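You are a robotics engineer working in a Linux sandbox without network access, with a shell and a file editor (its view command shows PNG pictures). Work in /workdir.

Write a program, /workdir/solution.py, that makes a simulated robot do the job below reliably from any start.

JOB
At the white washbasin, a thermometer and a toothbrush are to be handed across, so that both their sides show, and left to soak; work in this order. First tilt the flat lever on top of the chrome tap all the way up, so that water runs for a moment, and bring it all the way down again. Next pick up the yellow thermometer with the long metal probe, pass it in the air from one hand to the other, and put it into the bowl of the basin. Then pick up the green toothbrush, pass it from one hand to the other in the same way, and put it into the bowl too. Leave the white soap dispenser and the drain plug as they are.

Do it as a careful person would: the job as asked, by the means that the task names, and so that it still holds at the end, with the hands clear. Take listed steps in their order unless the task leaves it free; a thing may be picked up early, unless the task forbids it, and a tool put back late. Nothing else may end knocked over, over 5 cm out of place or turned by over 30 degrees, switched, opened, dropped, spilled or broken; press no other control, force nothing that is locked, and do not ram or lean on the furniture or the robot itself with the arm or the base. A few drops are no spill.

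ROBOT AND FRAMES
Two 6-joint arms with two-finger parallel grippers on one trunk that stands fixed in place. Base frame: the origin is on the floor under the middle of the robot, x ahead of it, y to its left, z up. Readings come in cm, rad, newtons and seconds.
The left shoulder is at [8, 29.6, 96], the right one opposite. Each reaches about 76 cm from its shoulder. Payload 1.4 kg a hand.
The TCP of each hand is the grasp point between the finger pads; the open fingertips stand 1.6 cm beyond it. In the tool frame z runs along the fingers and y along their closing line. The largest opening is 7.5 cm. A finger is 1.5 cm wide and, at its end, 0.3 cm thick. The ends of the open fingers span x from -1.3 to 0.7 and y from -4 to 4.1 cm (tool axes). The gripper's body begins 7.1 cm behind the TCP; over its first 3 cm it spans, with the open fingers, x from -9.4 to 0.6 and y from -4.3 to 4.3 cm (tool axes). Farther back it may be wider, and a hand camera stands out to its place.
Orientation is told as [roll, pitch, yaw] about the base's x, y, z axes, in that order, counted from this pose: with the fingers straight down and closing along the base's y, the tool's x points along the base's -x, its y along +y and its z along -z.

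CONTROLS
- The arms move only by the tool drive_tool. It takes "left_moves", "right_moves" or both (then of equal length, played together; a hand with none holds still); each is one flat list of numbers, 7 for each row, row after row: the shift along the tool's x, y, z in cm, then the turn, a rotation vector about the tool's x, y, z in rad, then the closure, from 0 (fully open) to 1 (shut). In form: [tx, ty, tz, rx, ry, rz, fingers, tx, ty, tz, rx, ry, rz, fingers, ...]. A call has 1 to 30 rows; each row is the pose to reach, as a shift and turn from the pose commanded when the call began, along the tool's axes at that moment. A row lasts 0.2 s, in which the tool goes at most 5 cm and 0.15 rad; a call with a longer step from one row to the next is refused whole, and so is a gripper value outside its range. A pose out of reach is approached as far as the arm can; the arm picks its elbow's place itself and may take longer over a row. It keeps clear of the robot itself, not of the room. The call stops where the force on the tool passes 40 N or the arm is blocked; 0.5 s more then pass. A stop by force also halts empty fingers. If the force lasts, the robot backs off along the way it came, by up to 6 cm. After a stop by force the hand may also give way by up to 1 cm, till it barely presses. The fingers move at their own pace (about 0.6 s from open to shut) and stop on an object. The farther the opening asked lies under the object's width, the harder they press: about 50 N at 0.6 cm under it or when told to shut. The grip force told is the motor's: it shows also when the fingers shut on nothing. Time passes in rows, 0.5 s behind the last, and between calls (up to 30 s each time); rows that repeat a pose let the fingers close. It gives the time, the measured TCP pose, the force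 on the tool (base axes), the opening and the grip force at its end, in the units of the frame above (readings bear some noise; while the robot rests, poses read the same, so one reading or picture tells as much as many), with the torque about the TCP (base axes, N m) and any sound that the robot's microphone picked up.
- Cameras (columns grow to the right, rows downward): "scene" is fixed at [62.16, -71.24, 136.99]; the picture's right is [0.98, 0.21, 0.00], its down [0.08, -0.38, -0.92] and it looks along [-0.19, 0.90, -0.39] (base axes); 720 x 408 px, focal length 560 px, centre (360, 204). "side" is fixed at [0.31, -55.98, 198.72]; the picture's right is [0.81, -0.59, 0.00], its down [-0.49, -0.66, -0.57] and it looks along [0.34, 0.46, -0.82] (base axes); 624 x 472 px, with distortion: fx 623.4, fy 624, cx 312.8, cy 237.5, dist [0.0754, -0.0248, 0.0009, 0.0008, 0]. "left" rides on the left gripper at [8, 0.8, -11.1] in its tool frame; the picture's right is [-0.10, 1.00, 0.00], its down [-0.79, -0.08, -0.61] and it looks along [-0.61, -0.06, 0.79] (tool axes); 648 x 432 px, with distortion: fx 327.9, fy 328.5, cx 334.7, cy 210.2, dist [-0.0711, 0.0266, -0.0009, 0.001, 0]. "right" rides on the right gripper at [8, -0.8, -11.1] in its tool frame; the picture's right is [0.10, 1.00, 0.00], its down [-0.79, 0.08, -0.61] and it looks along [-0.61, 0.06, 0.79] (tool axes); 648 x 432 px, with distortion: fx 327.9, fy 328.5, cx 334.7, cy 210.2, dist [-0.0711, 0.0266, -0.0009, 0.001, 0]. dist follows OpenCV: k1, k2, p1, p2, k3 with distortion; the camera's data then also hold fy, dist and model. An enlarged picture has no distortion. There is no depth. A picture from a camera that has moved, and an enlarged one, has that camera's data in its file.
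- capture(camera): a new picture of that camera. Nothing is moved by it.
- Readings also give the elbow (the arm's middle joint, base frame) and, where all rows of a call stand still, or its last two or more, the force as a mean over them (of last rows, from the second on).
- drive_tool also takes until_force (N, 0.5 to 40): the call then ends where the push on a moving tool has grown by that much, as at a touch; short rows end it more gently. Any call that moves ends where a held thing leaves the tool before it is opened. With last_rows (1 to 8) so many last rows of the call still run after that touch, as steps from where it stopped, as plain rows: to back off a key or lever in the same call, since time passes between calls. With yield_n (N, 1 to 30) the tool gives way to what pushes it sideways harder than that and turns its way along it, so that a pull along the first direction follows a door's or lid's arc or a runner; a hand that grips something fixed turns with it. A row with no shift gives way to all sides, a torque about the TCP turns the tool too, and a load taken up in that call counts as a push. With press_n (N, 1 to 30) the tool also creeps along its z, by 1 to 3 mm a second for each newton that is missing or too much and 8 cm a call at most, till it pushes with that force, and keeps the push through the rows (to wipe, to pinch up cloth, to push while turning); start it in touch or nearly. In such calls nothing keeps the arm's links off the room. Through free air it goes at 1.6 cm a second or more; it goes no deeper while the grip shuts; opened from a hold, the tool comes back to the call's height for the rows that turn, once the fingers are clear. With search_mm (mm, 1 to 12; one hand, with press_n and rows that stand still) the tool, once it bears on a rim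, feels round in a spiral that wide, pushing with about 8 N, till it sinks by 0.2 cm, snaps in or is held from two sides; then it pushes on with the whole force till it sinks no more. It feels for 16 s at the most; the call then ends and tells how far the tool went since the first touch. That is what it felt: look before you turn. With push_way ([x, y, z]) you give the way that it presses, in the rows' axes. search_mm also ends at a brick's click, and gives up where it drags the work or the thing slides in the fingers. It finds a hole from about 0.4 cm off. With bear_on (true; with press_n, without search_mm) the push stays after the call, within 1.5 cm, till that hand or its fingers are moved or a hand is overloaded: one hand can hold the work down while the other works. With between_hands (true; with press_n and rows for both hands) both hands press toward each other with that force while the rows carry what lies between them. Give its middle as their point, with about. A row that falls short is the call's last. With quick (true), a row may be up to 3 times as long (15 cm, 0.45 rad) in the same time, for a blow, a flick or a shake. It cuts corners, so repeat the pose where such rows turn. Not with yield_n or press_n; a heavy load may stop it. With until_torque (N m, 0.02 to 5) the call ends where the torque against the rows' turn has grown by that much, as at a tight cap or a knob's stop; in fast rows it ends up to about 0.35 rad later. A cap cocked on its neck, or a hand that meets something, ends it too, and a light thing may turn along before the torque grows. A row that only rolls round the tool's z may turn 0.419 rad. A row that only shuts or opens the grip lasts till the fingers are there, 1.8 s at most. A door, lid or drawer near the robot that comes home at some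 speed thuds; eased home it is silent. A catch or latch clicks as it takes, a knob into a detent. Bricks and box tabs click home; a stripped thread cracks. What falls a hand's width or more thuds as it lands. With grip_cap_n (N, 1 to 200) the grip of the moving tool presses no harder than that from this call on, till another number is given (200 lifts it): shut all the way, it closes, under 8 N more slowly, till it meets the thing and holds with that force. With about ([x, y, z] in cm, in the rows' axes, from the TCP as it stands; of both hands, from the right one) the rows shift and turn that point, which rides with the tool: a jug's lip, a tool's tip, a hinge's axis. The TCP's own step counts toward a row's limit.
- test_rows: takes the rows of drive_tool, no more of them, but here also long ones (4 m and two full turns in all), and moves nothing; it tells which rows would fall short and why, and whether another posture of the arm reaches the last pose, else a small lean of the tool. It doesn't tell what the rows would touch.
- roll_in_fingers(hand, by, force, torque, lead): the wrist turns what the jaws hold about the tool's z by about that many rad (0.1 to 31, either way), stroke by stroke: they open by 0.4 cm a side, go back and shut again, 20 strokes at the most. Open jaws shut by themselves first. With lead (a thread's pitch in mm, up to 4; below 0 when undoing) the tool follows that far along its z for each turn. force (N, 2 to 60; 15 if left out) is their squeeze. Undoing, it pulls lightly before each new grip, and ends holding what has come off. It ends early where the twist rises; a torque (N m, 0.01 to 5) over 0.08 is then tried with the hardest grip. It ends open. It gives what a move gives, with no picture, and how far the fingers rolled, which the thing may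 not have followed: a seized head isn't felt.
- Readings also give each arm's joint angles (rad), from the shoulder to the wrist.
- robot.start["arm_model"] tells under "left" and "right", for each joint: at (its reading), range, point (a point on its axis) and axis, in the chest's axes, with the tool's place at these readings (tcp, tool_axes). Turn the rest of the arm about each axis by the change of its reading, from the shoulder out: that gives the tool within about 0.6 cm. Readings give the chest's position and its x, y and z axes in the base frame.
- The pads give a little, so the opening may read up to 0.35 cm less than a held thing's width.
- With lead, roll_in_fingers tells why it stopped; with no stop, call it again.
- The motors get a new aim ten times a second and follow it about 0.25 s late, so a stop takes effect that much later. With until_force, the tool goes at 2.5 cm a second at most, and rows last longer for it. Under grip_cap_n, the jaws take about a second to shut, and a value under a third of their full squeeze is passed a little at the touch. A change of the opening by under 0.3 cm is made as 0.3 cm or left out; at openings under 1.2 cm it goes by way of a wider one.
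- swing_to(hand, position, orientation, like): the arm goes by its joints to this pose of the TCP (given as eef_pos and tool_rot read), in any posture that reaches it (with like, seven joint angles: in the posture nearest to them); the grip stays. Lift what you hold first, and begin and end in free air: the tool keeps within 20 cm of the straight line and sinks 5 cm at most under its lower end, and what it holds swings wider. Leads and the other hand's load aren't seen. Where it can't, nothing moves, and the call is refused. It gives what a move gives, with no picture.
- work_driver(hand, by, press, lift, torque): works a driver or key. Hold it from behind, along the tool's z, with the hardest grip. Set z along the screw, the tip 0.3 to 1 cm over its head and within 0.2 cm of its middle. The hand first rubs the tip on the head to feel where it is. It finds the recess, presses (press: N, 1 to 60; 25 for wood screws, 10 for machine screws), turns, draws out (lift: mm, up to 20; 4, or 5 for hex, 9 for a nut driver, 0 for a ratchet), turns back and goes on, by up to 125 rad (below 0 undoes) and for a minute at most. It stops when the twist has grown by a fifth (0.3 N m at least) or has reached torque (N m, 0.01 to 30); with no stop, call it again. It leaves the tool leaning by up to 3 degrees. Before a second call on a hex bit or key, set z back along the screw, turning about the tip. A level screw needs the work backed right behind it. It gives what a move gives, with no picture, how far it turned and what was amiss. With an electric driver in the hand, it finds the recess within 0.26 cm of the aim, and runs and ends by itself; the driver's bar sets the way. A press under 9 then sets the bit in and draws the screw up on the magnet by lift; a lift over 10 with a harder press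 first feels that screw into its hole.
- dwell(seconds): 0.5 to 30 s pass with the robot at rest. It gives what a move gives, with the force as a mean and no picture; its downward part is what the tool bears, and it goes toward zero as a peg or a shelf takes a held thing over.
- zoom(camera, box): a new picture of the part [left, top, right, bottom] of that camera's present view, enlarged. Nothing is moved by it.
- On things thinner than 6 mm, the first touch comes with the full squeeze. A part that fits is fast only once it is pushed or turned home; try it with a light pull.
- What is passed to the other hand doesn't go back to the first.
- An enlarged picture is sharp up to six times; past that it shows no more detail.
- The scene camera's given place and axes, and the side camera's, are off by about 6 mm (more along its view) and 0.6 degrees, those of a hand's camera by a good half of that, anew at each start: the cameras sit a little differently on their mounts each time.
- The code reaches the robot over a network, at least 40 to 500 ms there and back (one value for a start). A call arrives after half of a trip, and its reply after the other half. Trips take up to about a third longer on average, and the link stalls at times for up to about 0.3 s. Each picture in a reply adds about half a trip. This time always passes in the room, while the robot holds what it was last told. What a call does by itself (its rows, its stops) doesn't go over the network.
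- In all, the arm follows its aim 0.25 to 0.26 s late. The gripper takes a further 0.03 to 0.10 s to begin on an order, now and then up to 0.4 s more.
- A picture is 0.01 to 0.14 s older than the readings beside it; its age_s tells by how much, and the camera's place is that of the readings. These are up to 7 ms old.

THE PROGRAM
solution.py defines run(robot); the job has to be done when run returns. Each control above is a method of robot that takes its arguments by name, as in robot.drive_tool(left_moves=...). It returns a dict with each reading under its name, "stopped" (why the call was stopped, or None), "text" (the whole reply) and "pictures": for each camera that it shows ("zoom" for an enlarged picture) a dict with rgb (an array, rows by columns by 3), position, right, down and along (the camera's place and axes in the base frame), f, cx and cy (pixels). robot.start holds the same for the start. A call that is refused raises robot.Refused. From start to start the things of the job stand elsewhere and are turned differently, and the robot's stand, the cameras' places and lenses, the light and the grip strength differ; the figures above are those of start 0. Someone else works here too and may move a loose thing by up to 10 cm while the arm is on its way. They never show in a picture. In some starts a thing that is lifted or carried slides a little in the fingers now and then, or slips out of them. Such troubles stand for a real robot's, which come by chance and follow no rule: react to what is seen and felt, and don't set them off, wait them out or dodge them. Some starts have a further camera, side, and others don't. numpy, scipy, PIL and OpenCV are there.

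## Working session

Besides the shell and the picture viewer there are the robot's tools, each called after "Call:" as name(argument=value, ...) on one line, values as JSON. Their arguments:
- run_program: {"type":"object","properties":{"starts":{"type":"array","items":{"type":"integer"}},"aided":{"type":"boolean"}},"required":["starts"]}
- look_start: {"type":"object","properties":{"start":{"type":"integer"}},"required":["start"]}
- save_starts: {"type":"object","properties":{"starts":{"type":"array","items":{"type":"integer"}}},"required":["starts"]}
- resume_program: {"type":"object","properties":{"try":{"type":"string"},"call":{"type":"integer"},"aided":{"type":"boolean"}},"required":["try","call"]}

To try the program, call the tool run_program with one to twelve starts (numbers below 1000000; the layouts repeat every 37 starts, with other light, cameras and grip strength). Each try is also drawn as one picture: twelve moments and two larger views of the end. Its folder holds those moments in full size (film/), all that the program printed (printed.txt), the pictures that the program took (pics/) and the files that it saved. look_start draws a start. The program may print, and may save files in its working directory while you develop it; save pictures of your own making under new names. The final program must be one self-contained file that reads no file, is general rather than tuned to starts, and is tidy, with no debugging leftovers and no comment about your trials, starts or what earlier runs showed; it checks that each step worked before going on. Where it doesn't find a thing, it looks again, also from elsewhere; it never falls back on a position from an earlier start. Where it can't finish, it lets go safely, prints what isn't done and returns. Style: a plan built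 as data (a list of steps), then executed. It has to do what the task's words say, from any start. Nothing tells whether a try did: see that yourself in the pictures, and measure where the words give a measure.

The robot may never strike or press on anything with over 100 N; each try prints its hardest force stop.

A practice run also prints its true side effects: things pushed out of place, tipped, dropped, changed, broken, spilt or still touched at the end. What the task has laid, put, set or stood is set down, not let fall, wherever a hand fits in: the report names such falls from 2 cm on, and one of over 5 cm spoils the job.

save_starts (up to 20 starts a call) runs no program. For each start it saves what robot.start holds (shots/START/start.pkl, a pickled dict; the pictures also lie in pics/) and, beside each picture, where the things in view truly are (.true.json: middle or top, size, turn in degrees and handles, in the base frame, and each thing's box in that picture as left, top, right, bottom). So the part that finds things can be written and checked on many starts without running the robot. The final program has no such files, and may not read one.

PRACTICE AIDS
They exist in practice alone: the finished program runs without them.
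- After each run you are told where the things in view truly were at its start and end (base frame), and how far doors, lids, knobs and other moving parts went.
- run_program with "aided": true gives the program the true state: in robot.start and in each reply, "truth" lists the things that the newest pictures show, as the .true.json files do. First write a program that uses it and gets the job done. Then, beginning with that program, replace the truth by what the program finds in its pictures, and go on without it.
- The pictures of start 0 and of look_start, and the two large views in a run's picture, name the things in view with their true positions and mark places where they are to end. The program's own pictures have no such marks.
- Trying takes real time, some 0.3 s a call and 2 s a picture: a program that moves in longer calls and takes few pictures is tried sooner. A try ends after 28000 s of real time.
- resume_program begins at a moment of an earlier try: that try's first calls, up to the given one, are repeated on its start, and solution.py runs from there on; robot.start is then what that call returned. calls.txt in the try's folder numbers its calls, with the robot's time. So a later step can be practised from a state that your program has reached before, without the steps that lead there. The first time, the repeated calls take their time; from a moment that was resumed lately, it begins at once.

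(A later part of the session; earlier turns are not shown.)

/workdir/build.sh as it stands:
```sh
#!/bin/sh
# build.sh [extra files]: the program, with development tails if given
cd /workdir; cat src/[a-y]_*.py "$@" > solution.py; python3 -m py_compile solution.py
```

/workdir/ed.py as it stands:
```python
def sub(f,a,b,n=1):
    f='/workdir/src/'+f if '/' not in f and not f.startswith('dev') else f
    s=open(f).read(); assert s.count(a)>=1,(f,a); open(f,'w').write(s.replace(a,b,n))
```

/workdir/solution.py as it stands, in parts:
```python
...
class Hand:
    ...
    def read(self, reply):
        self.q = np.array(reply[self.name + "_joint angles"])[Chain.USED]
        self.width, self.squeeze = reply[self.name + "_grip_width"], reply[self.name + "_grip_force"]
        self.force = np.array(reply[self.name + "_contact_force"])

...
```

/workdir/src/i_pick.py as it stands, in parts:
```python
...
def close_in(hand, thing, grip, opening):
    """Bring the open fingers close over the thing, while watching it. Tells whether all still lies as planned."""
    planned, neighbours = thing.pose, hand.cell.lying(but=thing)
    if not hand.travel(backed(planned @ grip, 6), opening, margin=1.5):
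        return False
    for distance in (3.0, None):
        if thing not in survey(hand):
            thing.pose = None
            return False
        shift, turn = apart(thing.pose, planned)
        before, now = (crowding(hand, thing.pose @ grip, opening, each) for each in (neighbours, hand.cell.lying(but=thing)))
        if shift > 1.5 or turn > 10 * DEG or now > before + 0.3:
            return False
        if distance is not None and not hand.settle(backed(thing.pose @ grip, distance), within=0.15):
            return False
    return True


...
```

View /workdir/runs/017_start147/film.png

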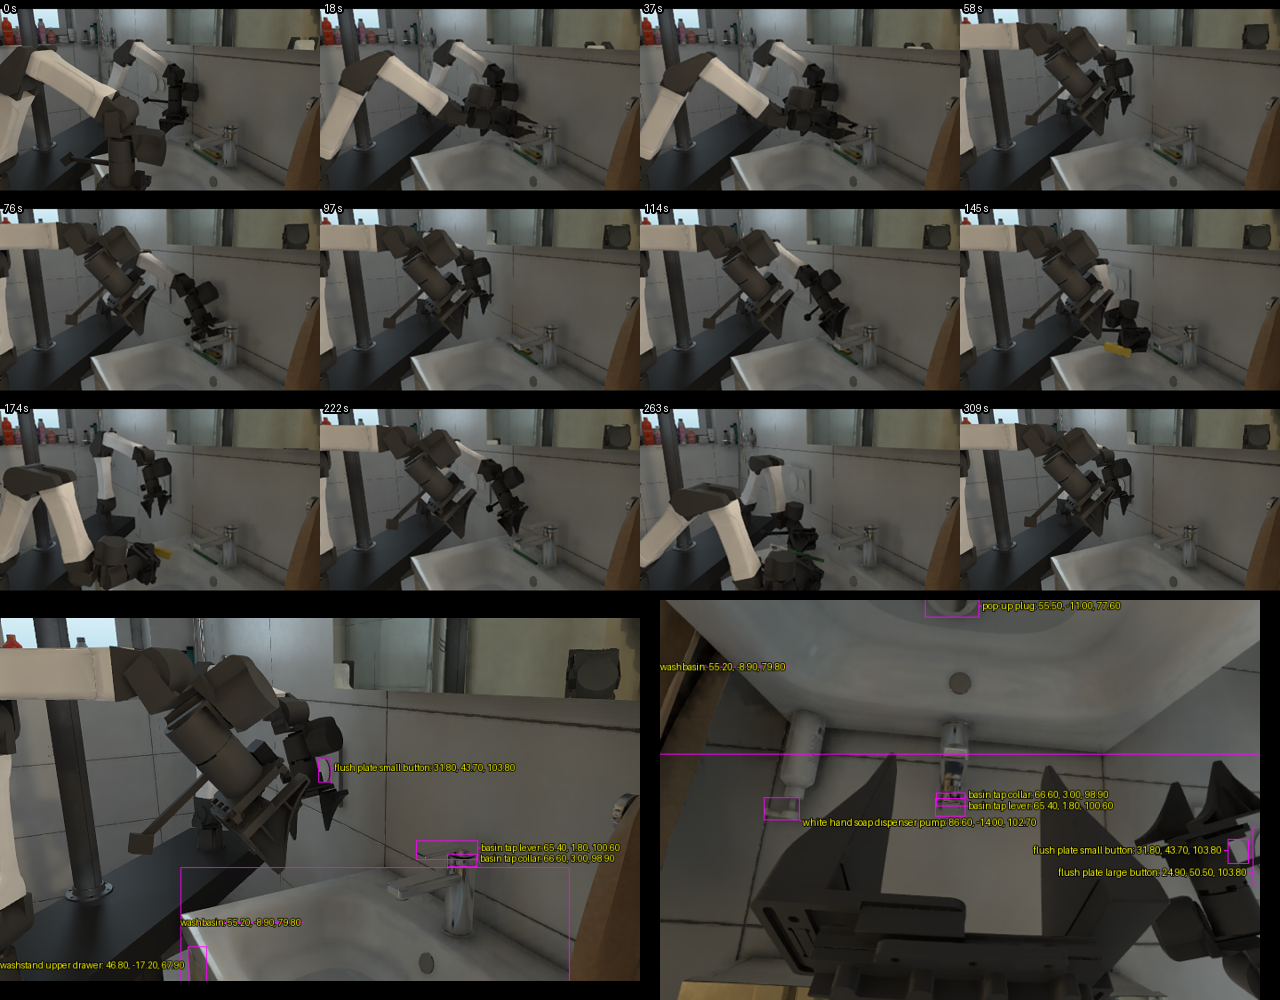

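```bash
cd /workdir && sed -n '/STEP pick_up thermometer/,/STEP pass_across thermometer/p' runs/017_start147/dbg.txt | cut -c1-200; echo ======; sed -n '/STEP pick_up thermometer/,/STEP pass_across thermometer/p' runs/017_start153/dbg.txt | cut -c1-200
```

```text
STEP pick_up thermometer call 21 t 62.8
  plan_pick 0.9s ('[2.5 0.2 1.4] x[ 0.84 -0.1  -0.53] z[-0.54 -0.16 -0.82]', np.float64(4.2))
  look 23 left 023 25 at [-0.25 14.8  92.94] step [-0.01 -0.19 -0.12] [ 0.2  0.2 -0.1]
    spot thermometer [ 0.9  9.5 86.3] 90 v5.5 err [0.15 0.1  0.09] yaw -0 tilt 2
    spot toothbrush [-3.3  8.6 86.3] 91 v4.4 err [ 0.1   0.13 -0.33] yaw -0 tilt 0
  look 26 left 023 26 at [ 0.29 13.55 90.43] step [-0.15  0.12 -0.08] [-0.1  0.2 -0.2]
    spot thermometer [ 0.9  9.3 86.3] 90 v7.0 err [ 0.06 -0.06  0.08] yaw 0 tilt 2
    spot toothbrush [-3.3  8.5 86.3] 91 v5.6 err [ 0.03 -0.05 -0.32] yaw 0 tilt 0
  close_in left True
  grip 29 left 1.9 -> 2.61 54.1 at [ 0.76 11.58 87.66] moved [-0.03  0.05 -0.13] F [0.6 0.9 3. ]
  take_up left True
  look 31 left 023 29 at [-0.3  12.92 90.1 ] step [0.05 0.05 0.12] [-0.1  0.1  0.1]
    fit hand 0.97 [-0.1   0.06 -0.09] [ 7.  2. -1.] err [-0.01 -0.2  -0.04] yaw 0 tilt 3
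STEP pass_across thermometer call 31 t 82.1
STEP pick_up thermometer call 34 t 95.8
  look 36 right 123456 64 at [-33.1    0.25 105.49] step [0.11 0.08 0.06] [0.1 0.1 0.1]
    spot thermometer [-0.1 13.7 86.4] 102 v1.2 err [0.29 0.04 0.02] yaw 2 tilt 1
    spot toothbrush [-2.5  8.5 86.2] 89 v6.4 err [ 0.51 -0.01 -0.42] yaw -1 tilt 34
  plan_pick 1.4s ('[-1.5  0.2  1.3] x[ 0.93 -0.07 -0.37] z[-0.37 -0.18 -0.91]', np.float64(3.8))
  look 38 left 0123 40 at [-0.91 14.56 93.21] step [ 0.16  0.09 -0.01] [ 0.2  0.3 -0.2]
    spot thermometer [-0.5 13.5 86.4] 100 v2.3 err [ 0.11 -0.02  0.  ] yaw -0 tilt 1
    spot toothbrush [-2.9  8.2 86.3] 91 v7.7 err [ 0.03 -0.33 -0.29] yaw 1 tilt 34
  close_in left False
  plan_pick 1.8s ('[-1.2  0.1  1. ] x[ 0.73  0.12 -0.67] z[-0.66 -0.1  -0.74]', np.float64(4.2))
  grip 40 left 4.2 -> 4.2 0.1 at [-1.65 16.13 91.65] moved [ 0.03 -0.04  0.12] F [ 1.9 -3.8  0.2]
  look 41 left 0123 34 at [-1.68 16.21 91.68] step [ 0.04 -0.   -0.08] [ 0.3 -0.2  0.3]
    spot thermometer [-0.3 13.5 86.4] 99 v3.0 err [ 0.38 -0.03 -0.02] yaw -1 tilt 1
    spot toothbrush [-2.8  8.5 86.3] 90 v9.0 err [ 0.18 -0.05 -0.33] yaw 0 tilt 34
  close_in left False
  plan_pick 1.8s ('[-1.5  0.1  1.2] x[ 0.93 -0.04 -0.37] z[-0.37 -0.1  -0.92]', np.float64(4.2))
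  look 43 left 023 33 at [-0.87 14.4  93.32] step [ 0.03  0.07 -0.14] [-0.1 -0.1 -0.3]
    spot thermometer [-0.6 13.6 86.4] 100 v4.1 err [ 0.07  0.02 -0.02] yaw -0 tilt 1
    spot toothbrush [-3.   8.3 86.3] 90 v10.4 err [-0.06 -0.25 -0.3 ] yaw 0 tilt 34
  look 45 left 023 33 at [-0.84 13.19 90.4 ] step [-0.01 -0.06 -0.04] [0.  0.  0.1]
    spot thermometer [-0.5 13.6 86.4] 100 v5.2 err [ 0.09  0.06 -0.02] yaw -0 tilt 1
    spot toothbrush [-3.   8.3 86.3] 91 v11.7 err [-0.03 -0.18 -0.31] yaw 1 tilt 34
  close_in left True
  grip 48 left 1.9 -> 2.58 53.1 at [-0.34 11.9  87.55] moved [-0.19 -0.04 -0.1 ] F [-2.4  5.4  2.8]
  take_up left True
  look 50 left 023 33 at [-0.43 12.05 90.81] step [ 0.    0.02 -0.01] [ 0.  -0.1  0. ]
    fit hand 1.00 [ 0.07  0.02 -0.06] [ 4. -1.  0.] err [0.05 0.13 0.11] yaw 0 tilt 3
STEP pass_across thermometer call 50 t 135.2
======
STEP pick_up thermometer call 20 t 61.0
  plan_pick 1.1s ('[-2.7 -0.1  1.2] x[-0.74  0.07 -0.67] z[ 0.67  0.08 -0.74]', np.float64(4.8))
  look 22 left 023 32 at [-0.92 21.86 92.03] step [ 0.   -0.06 -0.25] [ 0.2 -0.   0.3]
    spot thermometer [ 0.6 15.3 86.3] -82 v3.8 err [ 0.1  -0.18  0.01] yaw -0 tilt 2
    spot toothbrush [-4.7 10.  86.2] 89 v6.1 err [ 0.06 -0.41 -0.34] yaw -1 tilt 0
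  look 26 left 023 25 at [-0.37 20.02 89.69] step [-0.04  0.08 -0.04] [-0.1 -0.   0.1]
    spot thermometer [ 0.5 15.2 86.4] -83 v4.0 err [-0.01 -0.24 -0.01] yaw -1 tilt 2
    spot toothbrush [-4.8  9.7 86.3] 90 v6.9 err [-0.07 -0.76 -0.34] yaw -0 tilt 0
  close_in left True
  grip 29 left 1.9 -> 2.54 51.2 at [-0.17 17.64 87.5 ] moved [-0.29 -0.03 -0.06] F [-2.1  3.6  3.7]
   ! 30 stopped in row 6 (left hand): the held thing left the tool; the commanded pose is now the measured one ['stopped in row 6 (left hand): the held thing left the tool; the commanded pose is now t
  RAISED Setback('the thermometer slipped out of the fingers') 
STEP make_safe call 30 t 80.5
  grip 32 left 7.5 -> 7.44 0.0 at [-9.08 35.36 96.09] moved [-0.02  0.27  0.  ] F [ 0.8 -0.9  0.9]
STEP pick_up thermometer call 32 t 85.6
  look 34 right 123456 66 at [-32.71   0.01 105.64] step [-0.05  0.02  0.09] [-0.1  0.1 -0. ]
    spot thermometer [ 0.3 16.7 86.3] -82 v1.1 err [ 0.49  0.11 -0.05] yaw 1 tilt 1
    spot toothbrush [-4.2 10.5 86.2] 88 v8.4 err [ 0.65  0.05 -0.41] yaw -2 tilt 0
  plan_pick 1.4s ('[-2.5 -0.2  1.3] x[-0.84  0.1  -0.53] z[ 0.54  0.16 -0.82]', np.float64(4.2))
  look 36 left 023 37 at [-1.31 22.41 92.45] step [ 0.08 -0.19  0.08] [-0.  -0.   0.1]
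    spot thermometer [-0.1 16.4 86.4] -83 v2.7 err [ 0.05 -0.19 -0.01] yaw -0 tilt 1
  look 39 left 023 34 at [-1.09 20.44 90.25] step [-0.06  0.03 -0.05] [0.1 0.  0.1]
    spot thermometer [-0.1 16.4 86.4] -83 v4.1 err [ 0.02 -0.19 -0.03] yaw 0 tilt 1
  close_in left True
  grip 42 left 1.9 -> 2.66 51.2 at [-0.83 18.89 87.63] moved [-0.14  0.03 -0.09] F [-2.1  3.8  1.6]
  take_up left True
  look 44 left 023 34 at [-0.86 21.19 90.67] step [ 0.02 -0.02  0.08] [-0.  -0.   0.1]
    fit hand 0.99 [-0.17 -0.02  0.09] [-12.  -0.   0.] err [ 0.01 -0.    0.18] yaw -0 tilt 1
STEP pass_across thermometer call 44 t 107.6
```

```bash
cd /workdir && python3 - <<'E'
from ed import sub
sub('i_pick.py', 'now > before + 0.3', 'now > 2 * before + 0.3')
E
./build.sh; python3 -m pyflakes solution.py 2>&1 | head; awk '{ n=length($0); if (n>140) a++; else if (n>130) b++; else if (n>120) c++ } END {print ">140:",a, "131-140:",b, "121-130:",c}' solution.py
python3 - <<'E'
import ast,re,collections
src=open('/workdir/solution.py').read(); t=ast.parse(src)
names=set()
for n in ast.walk(t):
    if isinstance(n,(ast.FunctionDef,ast.ClassDef)): names.add(n.name)
    if isinstance(n,ast.Assign):
        for tt in n.targets:
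            for x in ast.walk(tt):
                if isinstance(x,ast.Name): names.add(x.id)
                if isinstance(x,ast.Attribute): names.add(x.attr)
    if isinstance(n,(ast.Import,ast.ImportFrom)):
        for a in n.names: names.add(a.asname or a.name)
for k in sorted(names):
    c=len(re.findall(r'\b'+k+r'\b',src))
    if c<2: print('unused',k)
loads=collections.Counter(x.attr for x in ast.walk(t) if isinstance(x,ast.Attribute) and isinstance(x.ctx,ast.Load))
for x in ast.walk(t):
    if isinstance(x,ast.Attribute) and isinstance(x.ctx,ast.Store) and not loads[x.attr]: print('attr never read',x.attr,x.lineno)
for f in ast.walk(t):
    if isinstance(f,ast.FunctionDef):
        used={x.id for x in ast.walk(f) if isinstance(x,ast.Name) and isinstance(x.ctx,ast.Load)}
        for a in f.args.args:
            if a.arg not in used and a.arg!='self': print('arg unused',f.name,a.arg)
        for x in ast.walk(f):
            if isinstance(x,ast.Name) and isinstance(x.ctx,ast.Store) and x.id not in used and x.id!='_': print('local unused',f.name,x.id)
E
awk 'length($0)>125 {print FILENAME": "FNR": "length($0)}' src/*.py | wc -l
```

```text
python3.13: No module named pyflakes
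>140: 1 131-140: 22 121-130: 41
unused squeeze
attr never read force 667
attr never read squeeze 666
arg unused merit view
arg unused merit camera
arg unused noise seen
arg unused find scales
40
```

```bash
cd /workdir && cp -r src src_v4 && awk 'length($0)>120 {print FILENAME":"FNR":"$0}' src/*.py | sed 's#src/##'
```

```text
b_world.py:8:BOWL_PROFILE = np.array([[0, 75.4], [0.3, 75.65], [0.45, 75.9], [0.58, 76.35], [0.68, 77.15], [0.79, 78.1], [0.926, 82.3], [1, DECK]])
b_world.py:10:PLUG_CAP = np.array([PLUG + rot(k * np.pi / 8 * Z) @ edge for k in range(16) for edge in (PLUG_RADIUS * X - 0.3 * Z, 2 * X + 0.7 * Z)])
b_world.py:41:                   post_distance(points, 0, 0, 2.8, DECK + 0.7), post_distance(points, *PLUG[:2], PLUG_RADIUS, PLUG[2] + 0.7),
c_arm.py:20:    outline = np.r_[np.c_[np.interp(z, *FINGER_PROFILE[::-1, :2].T), 0 * z, z, 0 * z], np.c_[0 * z + FINGER_EDGE, 0 * z, z, 0 * z]]
c_arm.py:50:        self.low[2] = self.home[2] - abs(angle_about(self.axes[2], elbow - shoulder, wrist - elbow))  # the stretched elbow
c_arm.py:55:        self.link_balls = [(1, rod(shoulder, elbow, 4.0, 5)), (2, rod(elbow + 5 * outward, wrist, 4.3, 7)), (3, rod(wrist, motor, 4.2, 4))]
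c_arm.py:93:        turns = np.array([swing, raised, bend, pitch - raised - bend, yaw, roll]) * np.sign(np.r_[1, axes[1:4] @ axes[1], 1, 1])
d_view.py:12:        self.rgb = cv2.undistort(np.ascontiguousarray(picture["rgb"], np.uint8), matrix, np.array(picture.get("dist", np.zeros(5))))
d_view.py:56:            cv2.fillConvexPoly(mask, cv2.convexHull(np.clip(self.pixels(points, camera), -4000, 4000).round().astype(np.int32)), 1)
d_view.py:117:    return sum(cv2.filter2D(part(field).astype(np.float32), -1, part(kernel).astype(np.float32), borderType=cv2.BORDER_CONSTANT)
e_locate.py:31:        return peaks(np.max([match_outline(view.edges, scale * pixels, ways) for scale in scales], axis=0), 4, self.least)
f_hand.py:14:    """A way of free straight legs between two sets of joint readings, by trees that grow from both; None if they don't meet."""
f_hand.py:38:        points, way = [q for a, b in zip(way, way[1:]) for q in np.linspace(a, b, 3, endpoint=False)] + way[-1:], way[:1]
f_hand.py:49:    Its state: the basin's x, y and turn; then for each hand six joint offsets, a twist of the tool and a shift of the camera.
f_hand.py:64:        """Take in a measurement, given as its misses (in standard deviations) for a state. Refuse it if it is too unlikely."""
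f_hand.py:98:        self.bearings.learn(lambda state: (carry(self.bearings.basin(state), self.tool(state=state)[:3, 3]) - tcp) / 0.8)
f_hand.py:146:        With a push (N), or several in turn, the tool presses that hard on what it meets. Without, what the command is off by stays.
f_hand.py:228:            needed = np.min([np.minimum(margin, gaps - 0.35 + 0.15 * max(0, np.linalg.norm(place - at) - 7)) for at, gaps in ends], axis=0)
f_hand.py:229:            astray = self.load is not None and box_distance(place, *CARRY_ZONE) > max(0, *(box_distance(at, *CARRY_ZONE) + 0.5 for at, _ in ends))
f_hand.py:234:            return allowed and all(map(clear, np.linspace(stop, start, 1 + int(np.abs(stop - start).max() / 0.025), endpoint=False)))
f_hand.py:240:        """Go to a pose, clear of the room and the other arm, and slowly where they are near. Tells whether the hand got there.
f_hand.py:273:        _, slope = slopes(lambda nudge: untwist(inv(guess) @ self.camera(self.bearings.state + nudge)), len(self.bearings.state))
f_hand.py:283:        tips = fingertips(view, view.pixels(apexes, mount), [view.pixels(apex - np.outer([3, 3.5, 4], Z), mount) for apex in apexes])
f_hand.py:285:            self.bearings.learn(lambda state: (view.pixels(apexes, self.errors(state)[3]) - tips).ravel() / 1.5, gate=14)
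f_hand.py:316:        return np.array([room_distance(balls[:, :3]) - balls[:, 3], basin_distance(balls[:, :3]) - balls[:, 3], ball_gaps(balls, others)])
g_things.py:7:    ON_DECK = np.array([3, 2, 0.15, 3 * DEG, 1.5 * DEG, 0.5])  # how far a guess may be off, along and about the thing's axes
g_things.py:14:        self.half, self.rounding, self.tail = np.array(half), rounding, tail  # the handle's half sizes; the tail's length and radius
g_things.py:23:        sides = [rod([height - length, y, 0], [length - height, y, 0], height, 9) for y in np.array([-1, 1]) * max(width - height, 0)]
g_things.py:24:        return carry_balls(frame, np.concatenate([*sides, rod([length, 0, 0], [length + self.tail[0], 0, 0], self.tail[1], 9)]))
g_things.py:27:        """The pose in which the thing comes to lie with its handle's middle over this place and its tail along this way."""
g_things.py:44:                mask = (ndimage.binary_dilation(core, iterations=3) & tinted & (saturation > 0.66 * least)).astype(np.uint8)
g_things.py:47:            view.patches[self.name] = [outline[:, 0].astype(float) for outline in found if cv2.contourArea(outline) > 40]
g_things.py:59:        """The patches about the handle at this pose: the view, their free outer pixels and their hull. None if too few."""
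g_things.py:61:        close = [outline for outline, gap in zip(self.outlines(view), gaps) if gap[0] < within and gap[1] < 3.5 * within]
g_things.py:72:            return np.concatenate([self.grazing(guess @ twist(change[:6]), view, pixels) for view, pixels, _ in sights]) - change[6]
g_things.py:84:            change = least_squares(misses, change, lambda at: slopes(lambda by: misses(at + by), 7)[1], x_scale=slack, max_nfev=12).x
g_things.py:112:        areas = [np.sum(np.linalg.norm(np.cross(rays, at), axis=1) < 1.7) * (at @ at) / np.prod(view.focal) for at in places]
g_things.py:126:        """Fits to the patches of the handle's colour. A patch may be a part only, so it is tried as either end of the handle."""
g_things.py:169:    things = [Thing("thermometer", [(44, 72, 0.3), (34, 72, 0.42)], (4.28, 1.3, 0.68), 0.58, (10.2, 0.2), (-2.9, 0, 0, 1.8)),
h_tap.py:6:    """A tool pose. Unturned, the camera is on the near side and the fingers are pitched from straight down to the wall."""
h_tap.py:7:    return pose(place, rot(-roll * DEG * Y) @ rot(turn * DEG * Z) @ axes_from([np.sin(pitch * DEG), 0, -np.cos(pitch * DEG)], -X))
h_tap.py:11:    "right": [leaning([-33, 0, 106], 38), leaning([-30, 7, 102], 15, -10), leaning([-30, -3, 98], 20, 15), leaning([-38, 6, 106], 40, -20)],
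h_tap.py:26:    return apart(hand.tool(), goal)[0] < 3 or any(hand.travel(each, FULL_OPENING) for each in (goal, shifted(goal, [-4, 0, -2])))
h_tap.py:57:    """Where the fingers, one over the lever's end and one under it, hold it at this angle when pushing up (1) or down (-1)."""
h_tap.py:64:    pad = carry(tool, np.outer(np.linspace(-4, FINGER_TIP, 29), Z) - way * np.sign(tool[2, 1]) * hand.width / 2 * Y) - LEVER_PIVOT
i_pick.py:24:    gaps = [(room_distance(balls[:, :3]) - balls[:, 3]).min(), (basin_distance(balls[upper, :3]) - balls[upper, 3]).min()]
i_pick.py:35:    """A cost for the arm's postures at these tool poses, one after the other; inf if it can't take one with the least gap."""
i_pick.py:71:    for share, lean, sign, roll, turn, play in itertools.product(shares, (10, 22, 33, 42), (1, -1), rolls, (-9, 0, 9), (2.2, 1.6, 1.2)):
i_pick.py:73:        tool = landed(thing.pose @ grasp(share * thing.half[0], 1.1, lean, sign, roll, turn), gripper_balls(opening, hand.side))
i_pick.py:74:        cost = (roll / 25) ** 2 + (turn / 9) ** 2 / play + ((lean - 27) / 30) ** 2 + 0.4 * (2.2 - play) ** 2 + 0.15 * (share * sign < 0)
i_pick.py:76:        options.append((cost + 2.5 * shallowness(thing, tool, opening) ** 2 + 3 * crowding(hand, tool, opening, lying), tool, opening))
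i_pick.py:91:        before, now = (crowding(hand, thing.pose @ grip, opening, each) for each in (neighbours, hand.cell.lying(but=thing)))
i_pick.py:105:    lacking = PLUG_RADIUS + (thing.half[1] if along < thing.half[0] + 1 else thing.tail[1]) + 0.8 - np.hypot(*nearest[:2])
i_pick.py:107:        hand.slide(shifted(hand.tool(), lacking * unit(nearest * [1, 1, 0]) + 0.5 * Z), step=0.5, opening=0, push=NO_PUSH)
i_pick.py:115:        return sum(lack(hand.cell.room(balls + [*share * by, 0], others), 2.5) for share in (0.3, 0.6, 1)) + 0.02 * np.linalg.norm(by)
i_pick.py:152:        fit = thing.fit(hand.tool() @ pose(axes=rot(swung * DEG * Y)) @ thing.grip @ pose(slid * X), Thing.IN_HAND, [view])
i_pick.py:160:    """Take the thing in a hand. One that fell into the bowl after it was passed stays there if its taker can't get at it."""
i_pick.py:166:        hands = [cell.left, cell.right] if thing.taker is None else [thing.taker] + [cell.other(thing.taker)] * (not soaking)
j_pass.py:9:    """A frame of the held thing, in the tool's: along the handle towards the camera, and with its z towards the hand."""
j_pass.py:17:        return lack(finger_gap(np.eye(4), tool), 2.2) + 0.05 * (np.linalg.norm(tool[:3, 3] - thing.grip[:3, 3]) / thing.half[0]) ** 2
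j_pass.py:32:    for x, y, z, heading, pitch in itertools.product((-20, -23), (3, 7, 11), (92.5, 95), (115, 126, 137, 150), (0, 12, 24)):
j_pass.py:35:        over_plug = lack(np.hypot(*(carry_balls(tool, thing.balls(thing.grip))[:, :2] - PLUG[:2]).T).min(), PLUG_RADIUS + 3)
j_pass.py:99:    """The tool's pose when the held thing, so tilted, is as near to a resting pose as it can come; and its fall from there."""
j_pass.py:118:            cost = 2 * lack(gaps, 2.5) + (height / 4) ** 2 + 0.3 * fall + 0.5 * hollow + (np.hypot(*[x, y] - BOWL_MIDDLE) / 12) ** 2
```

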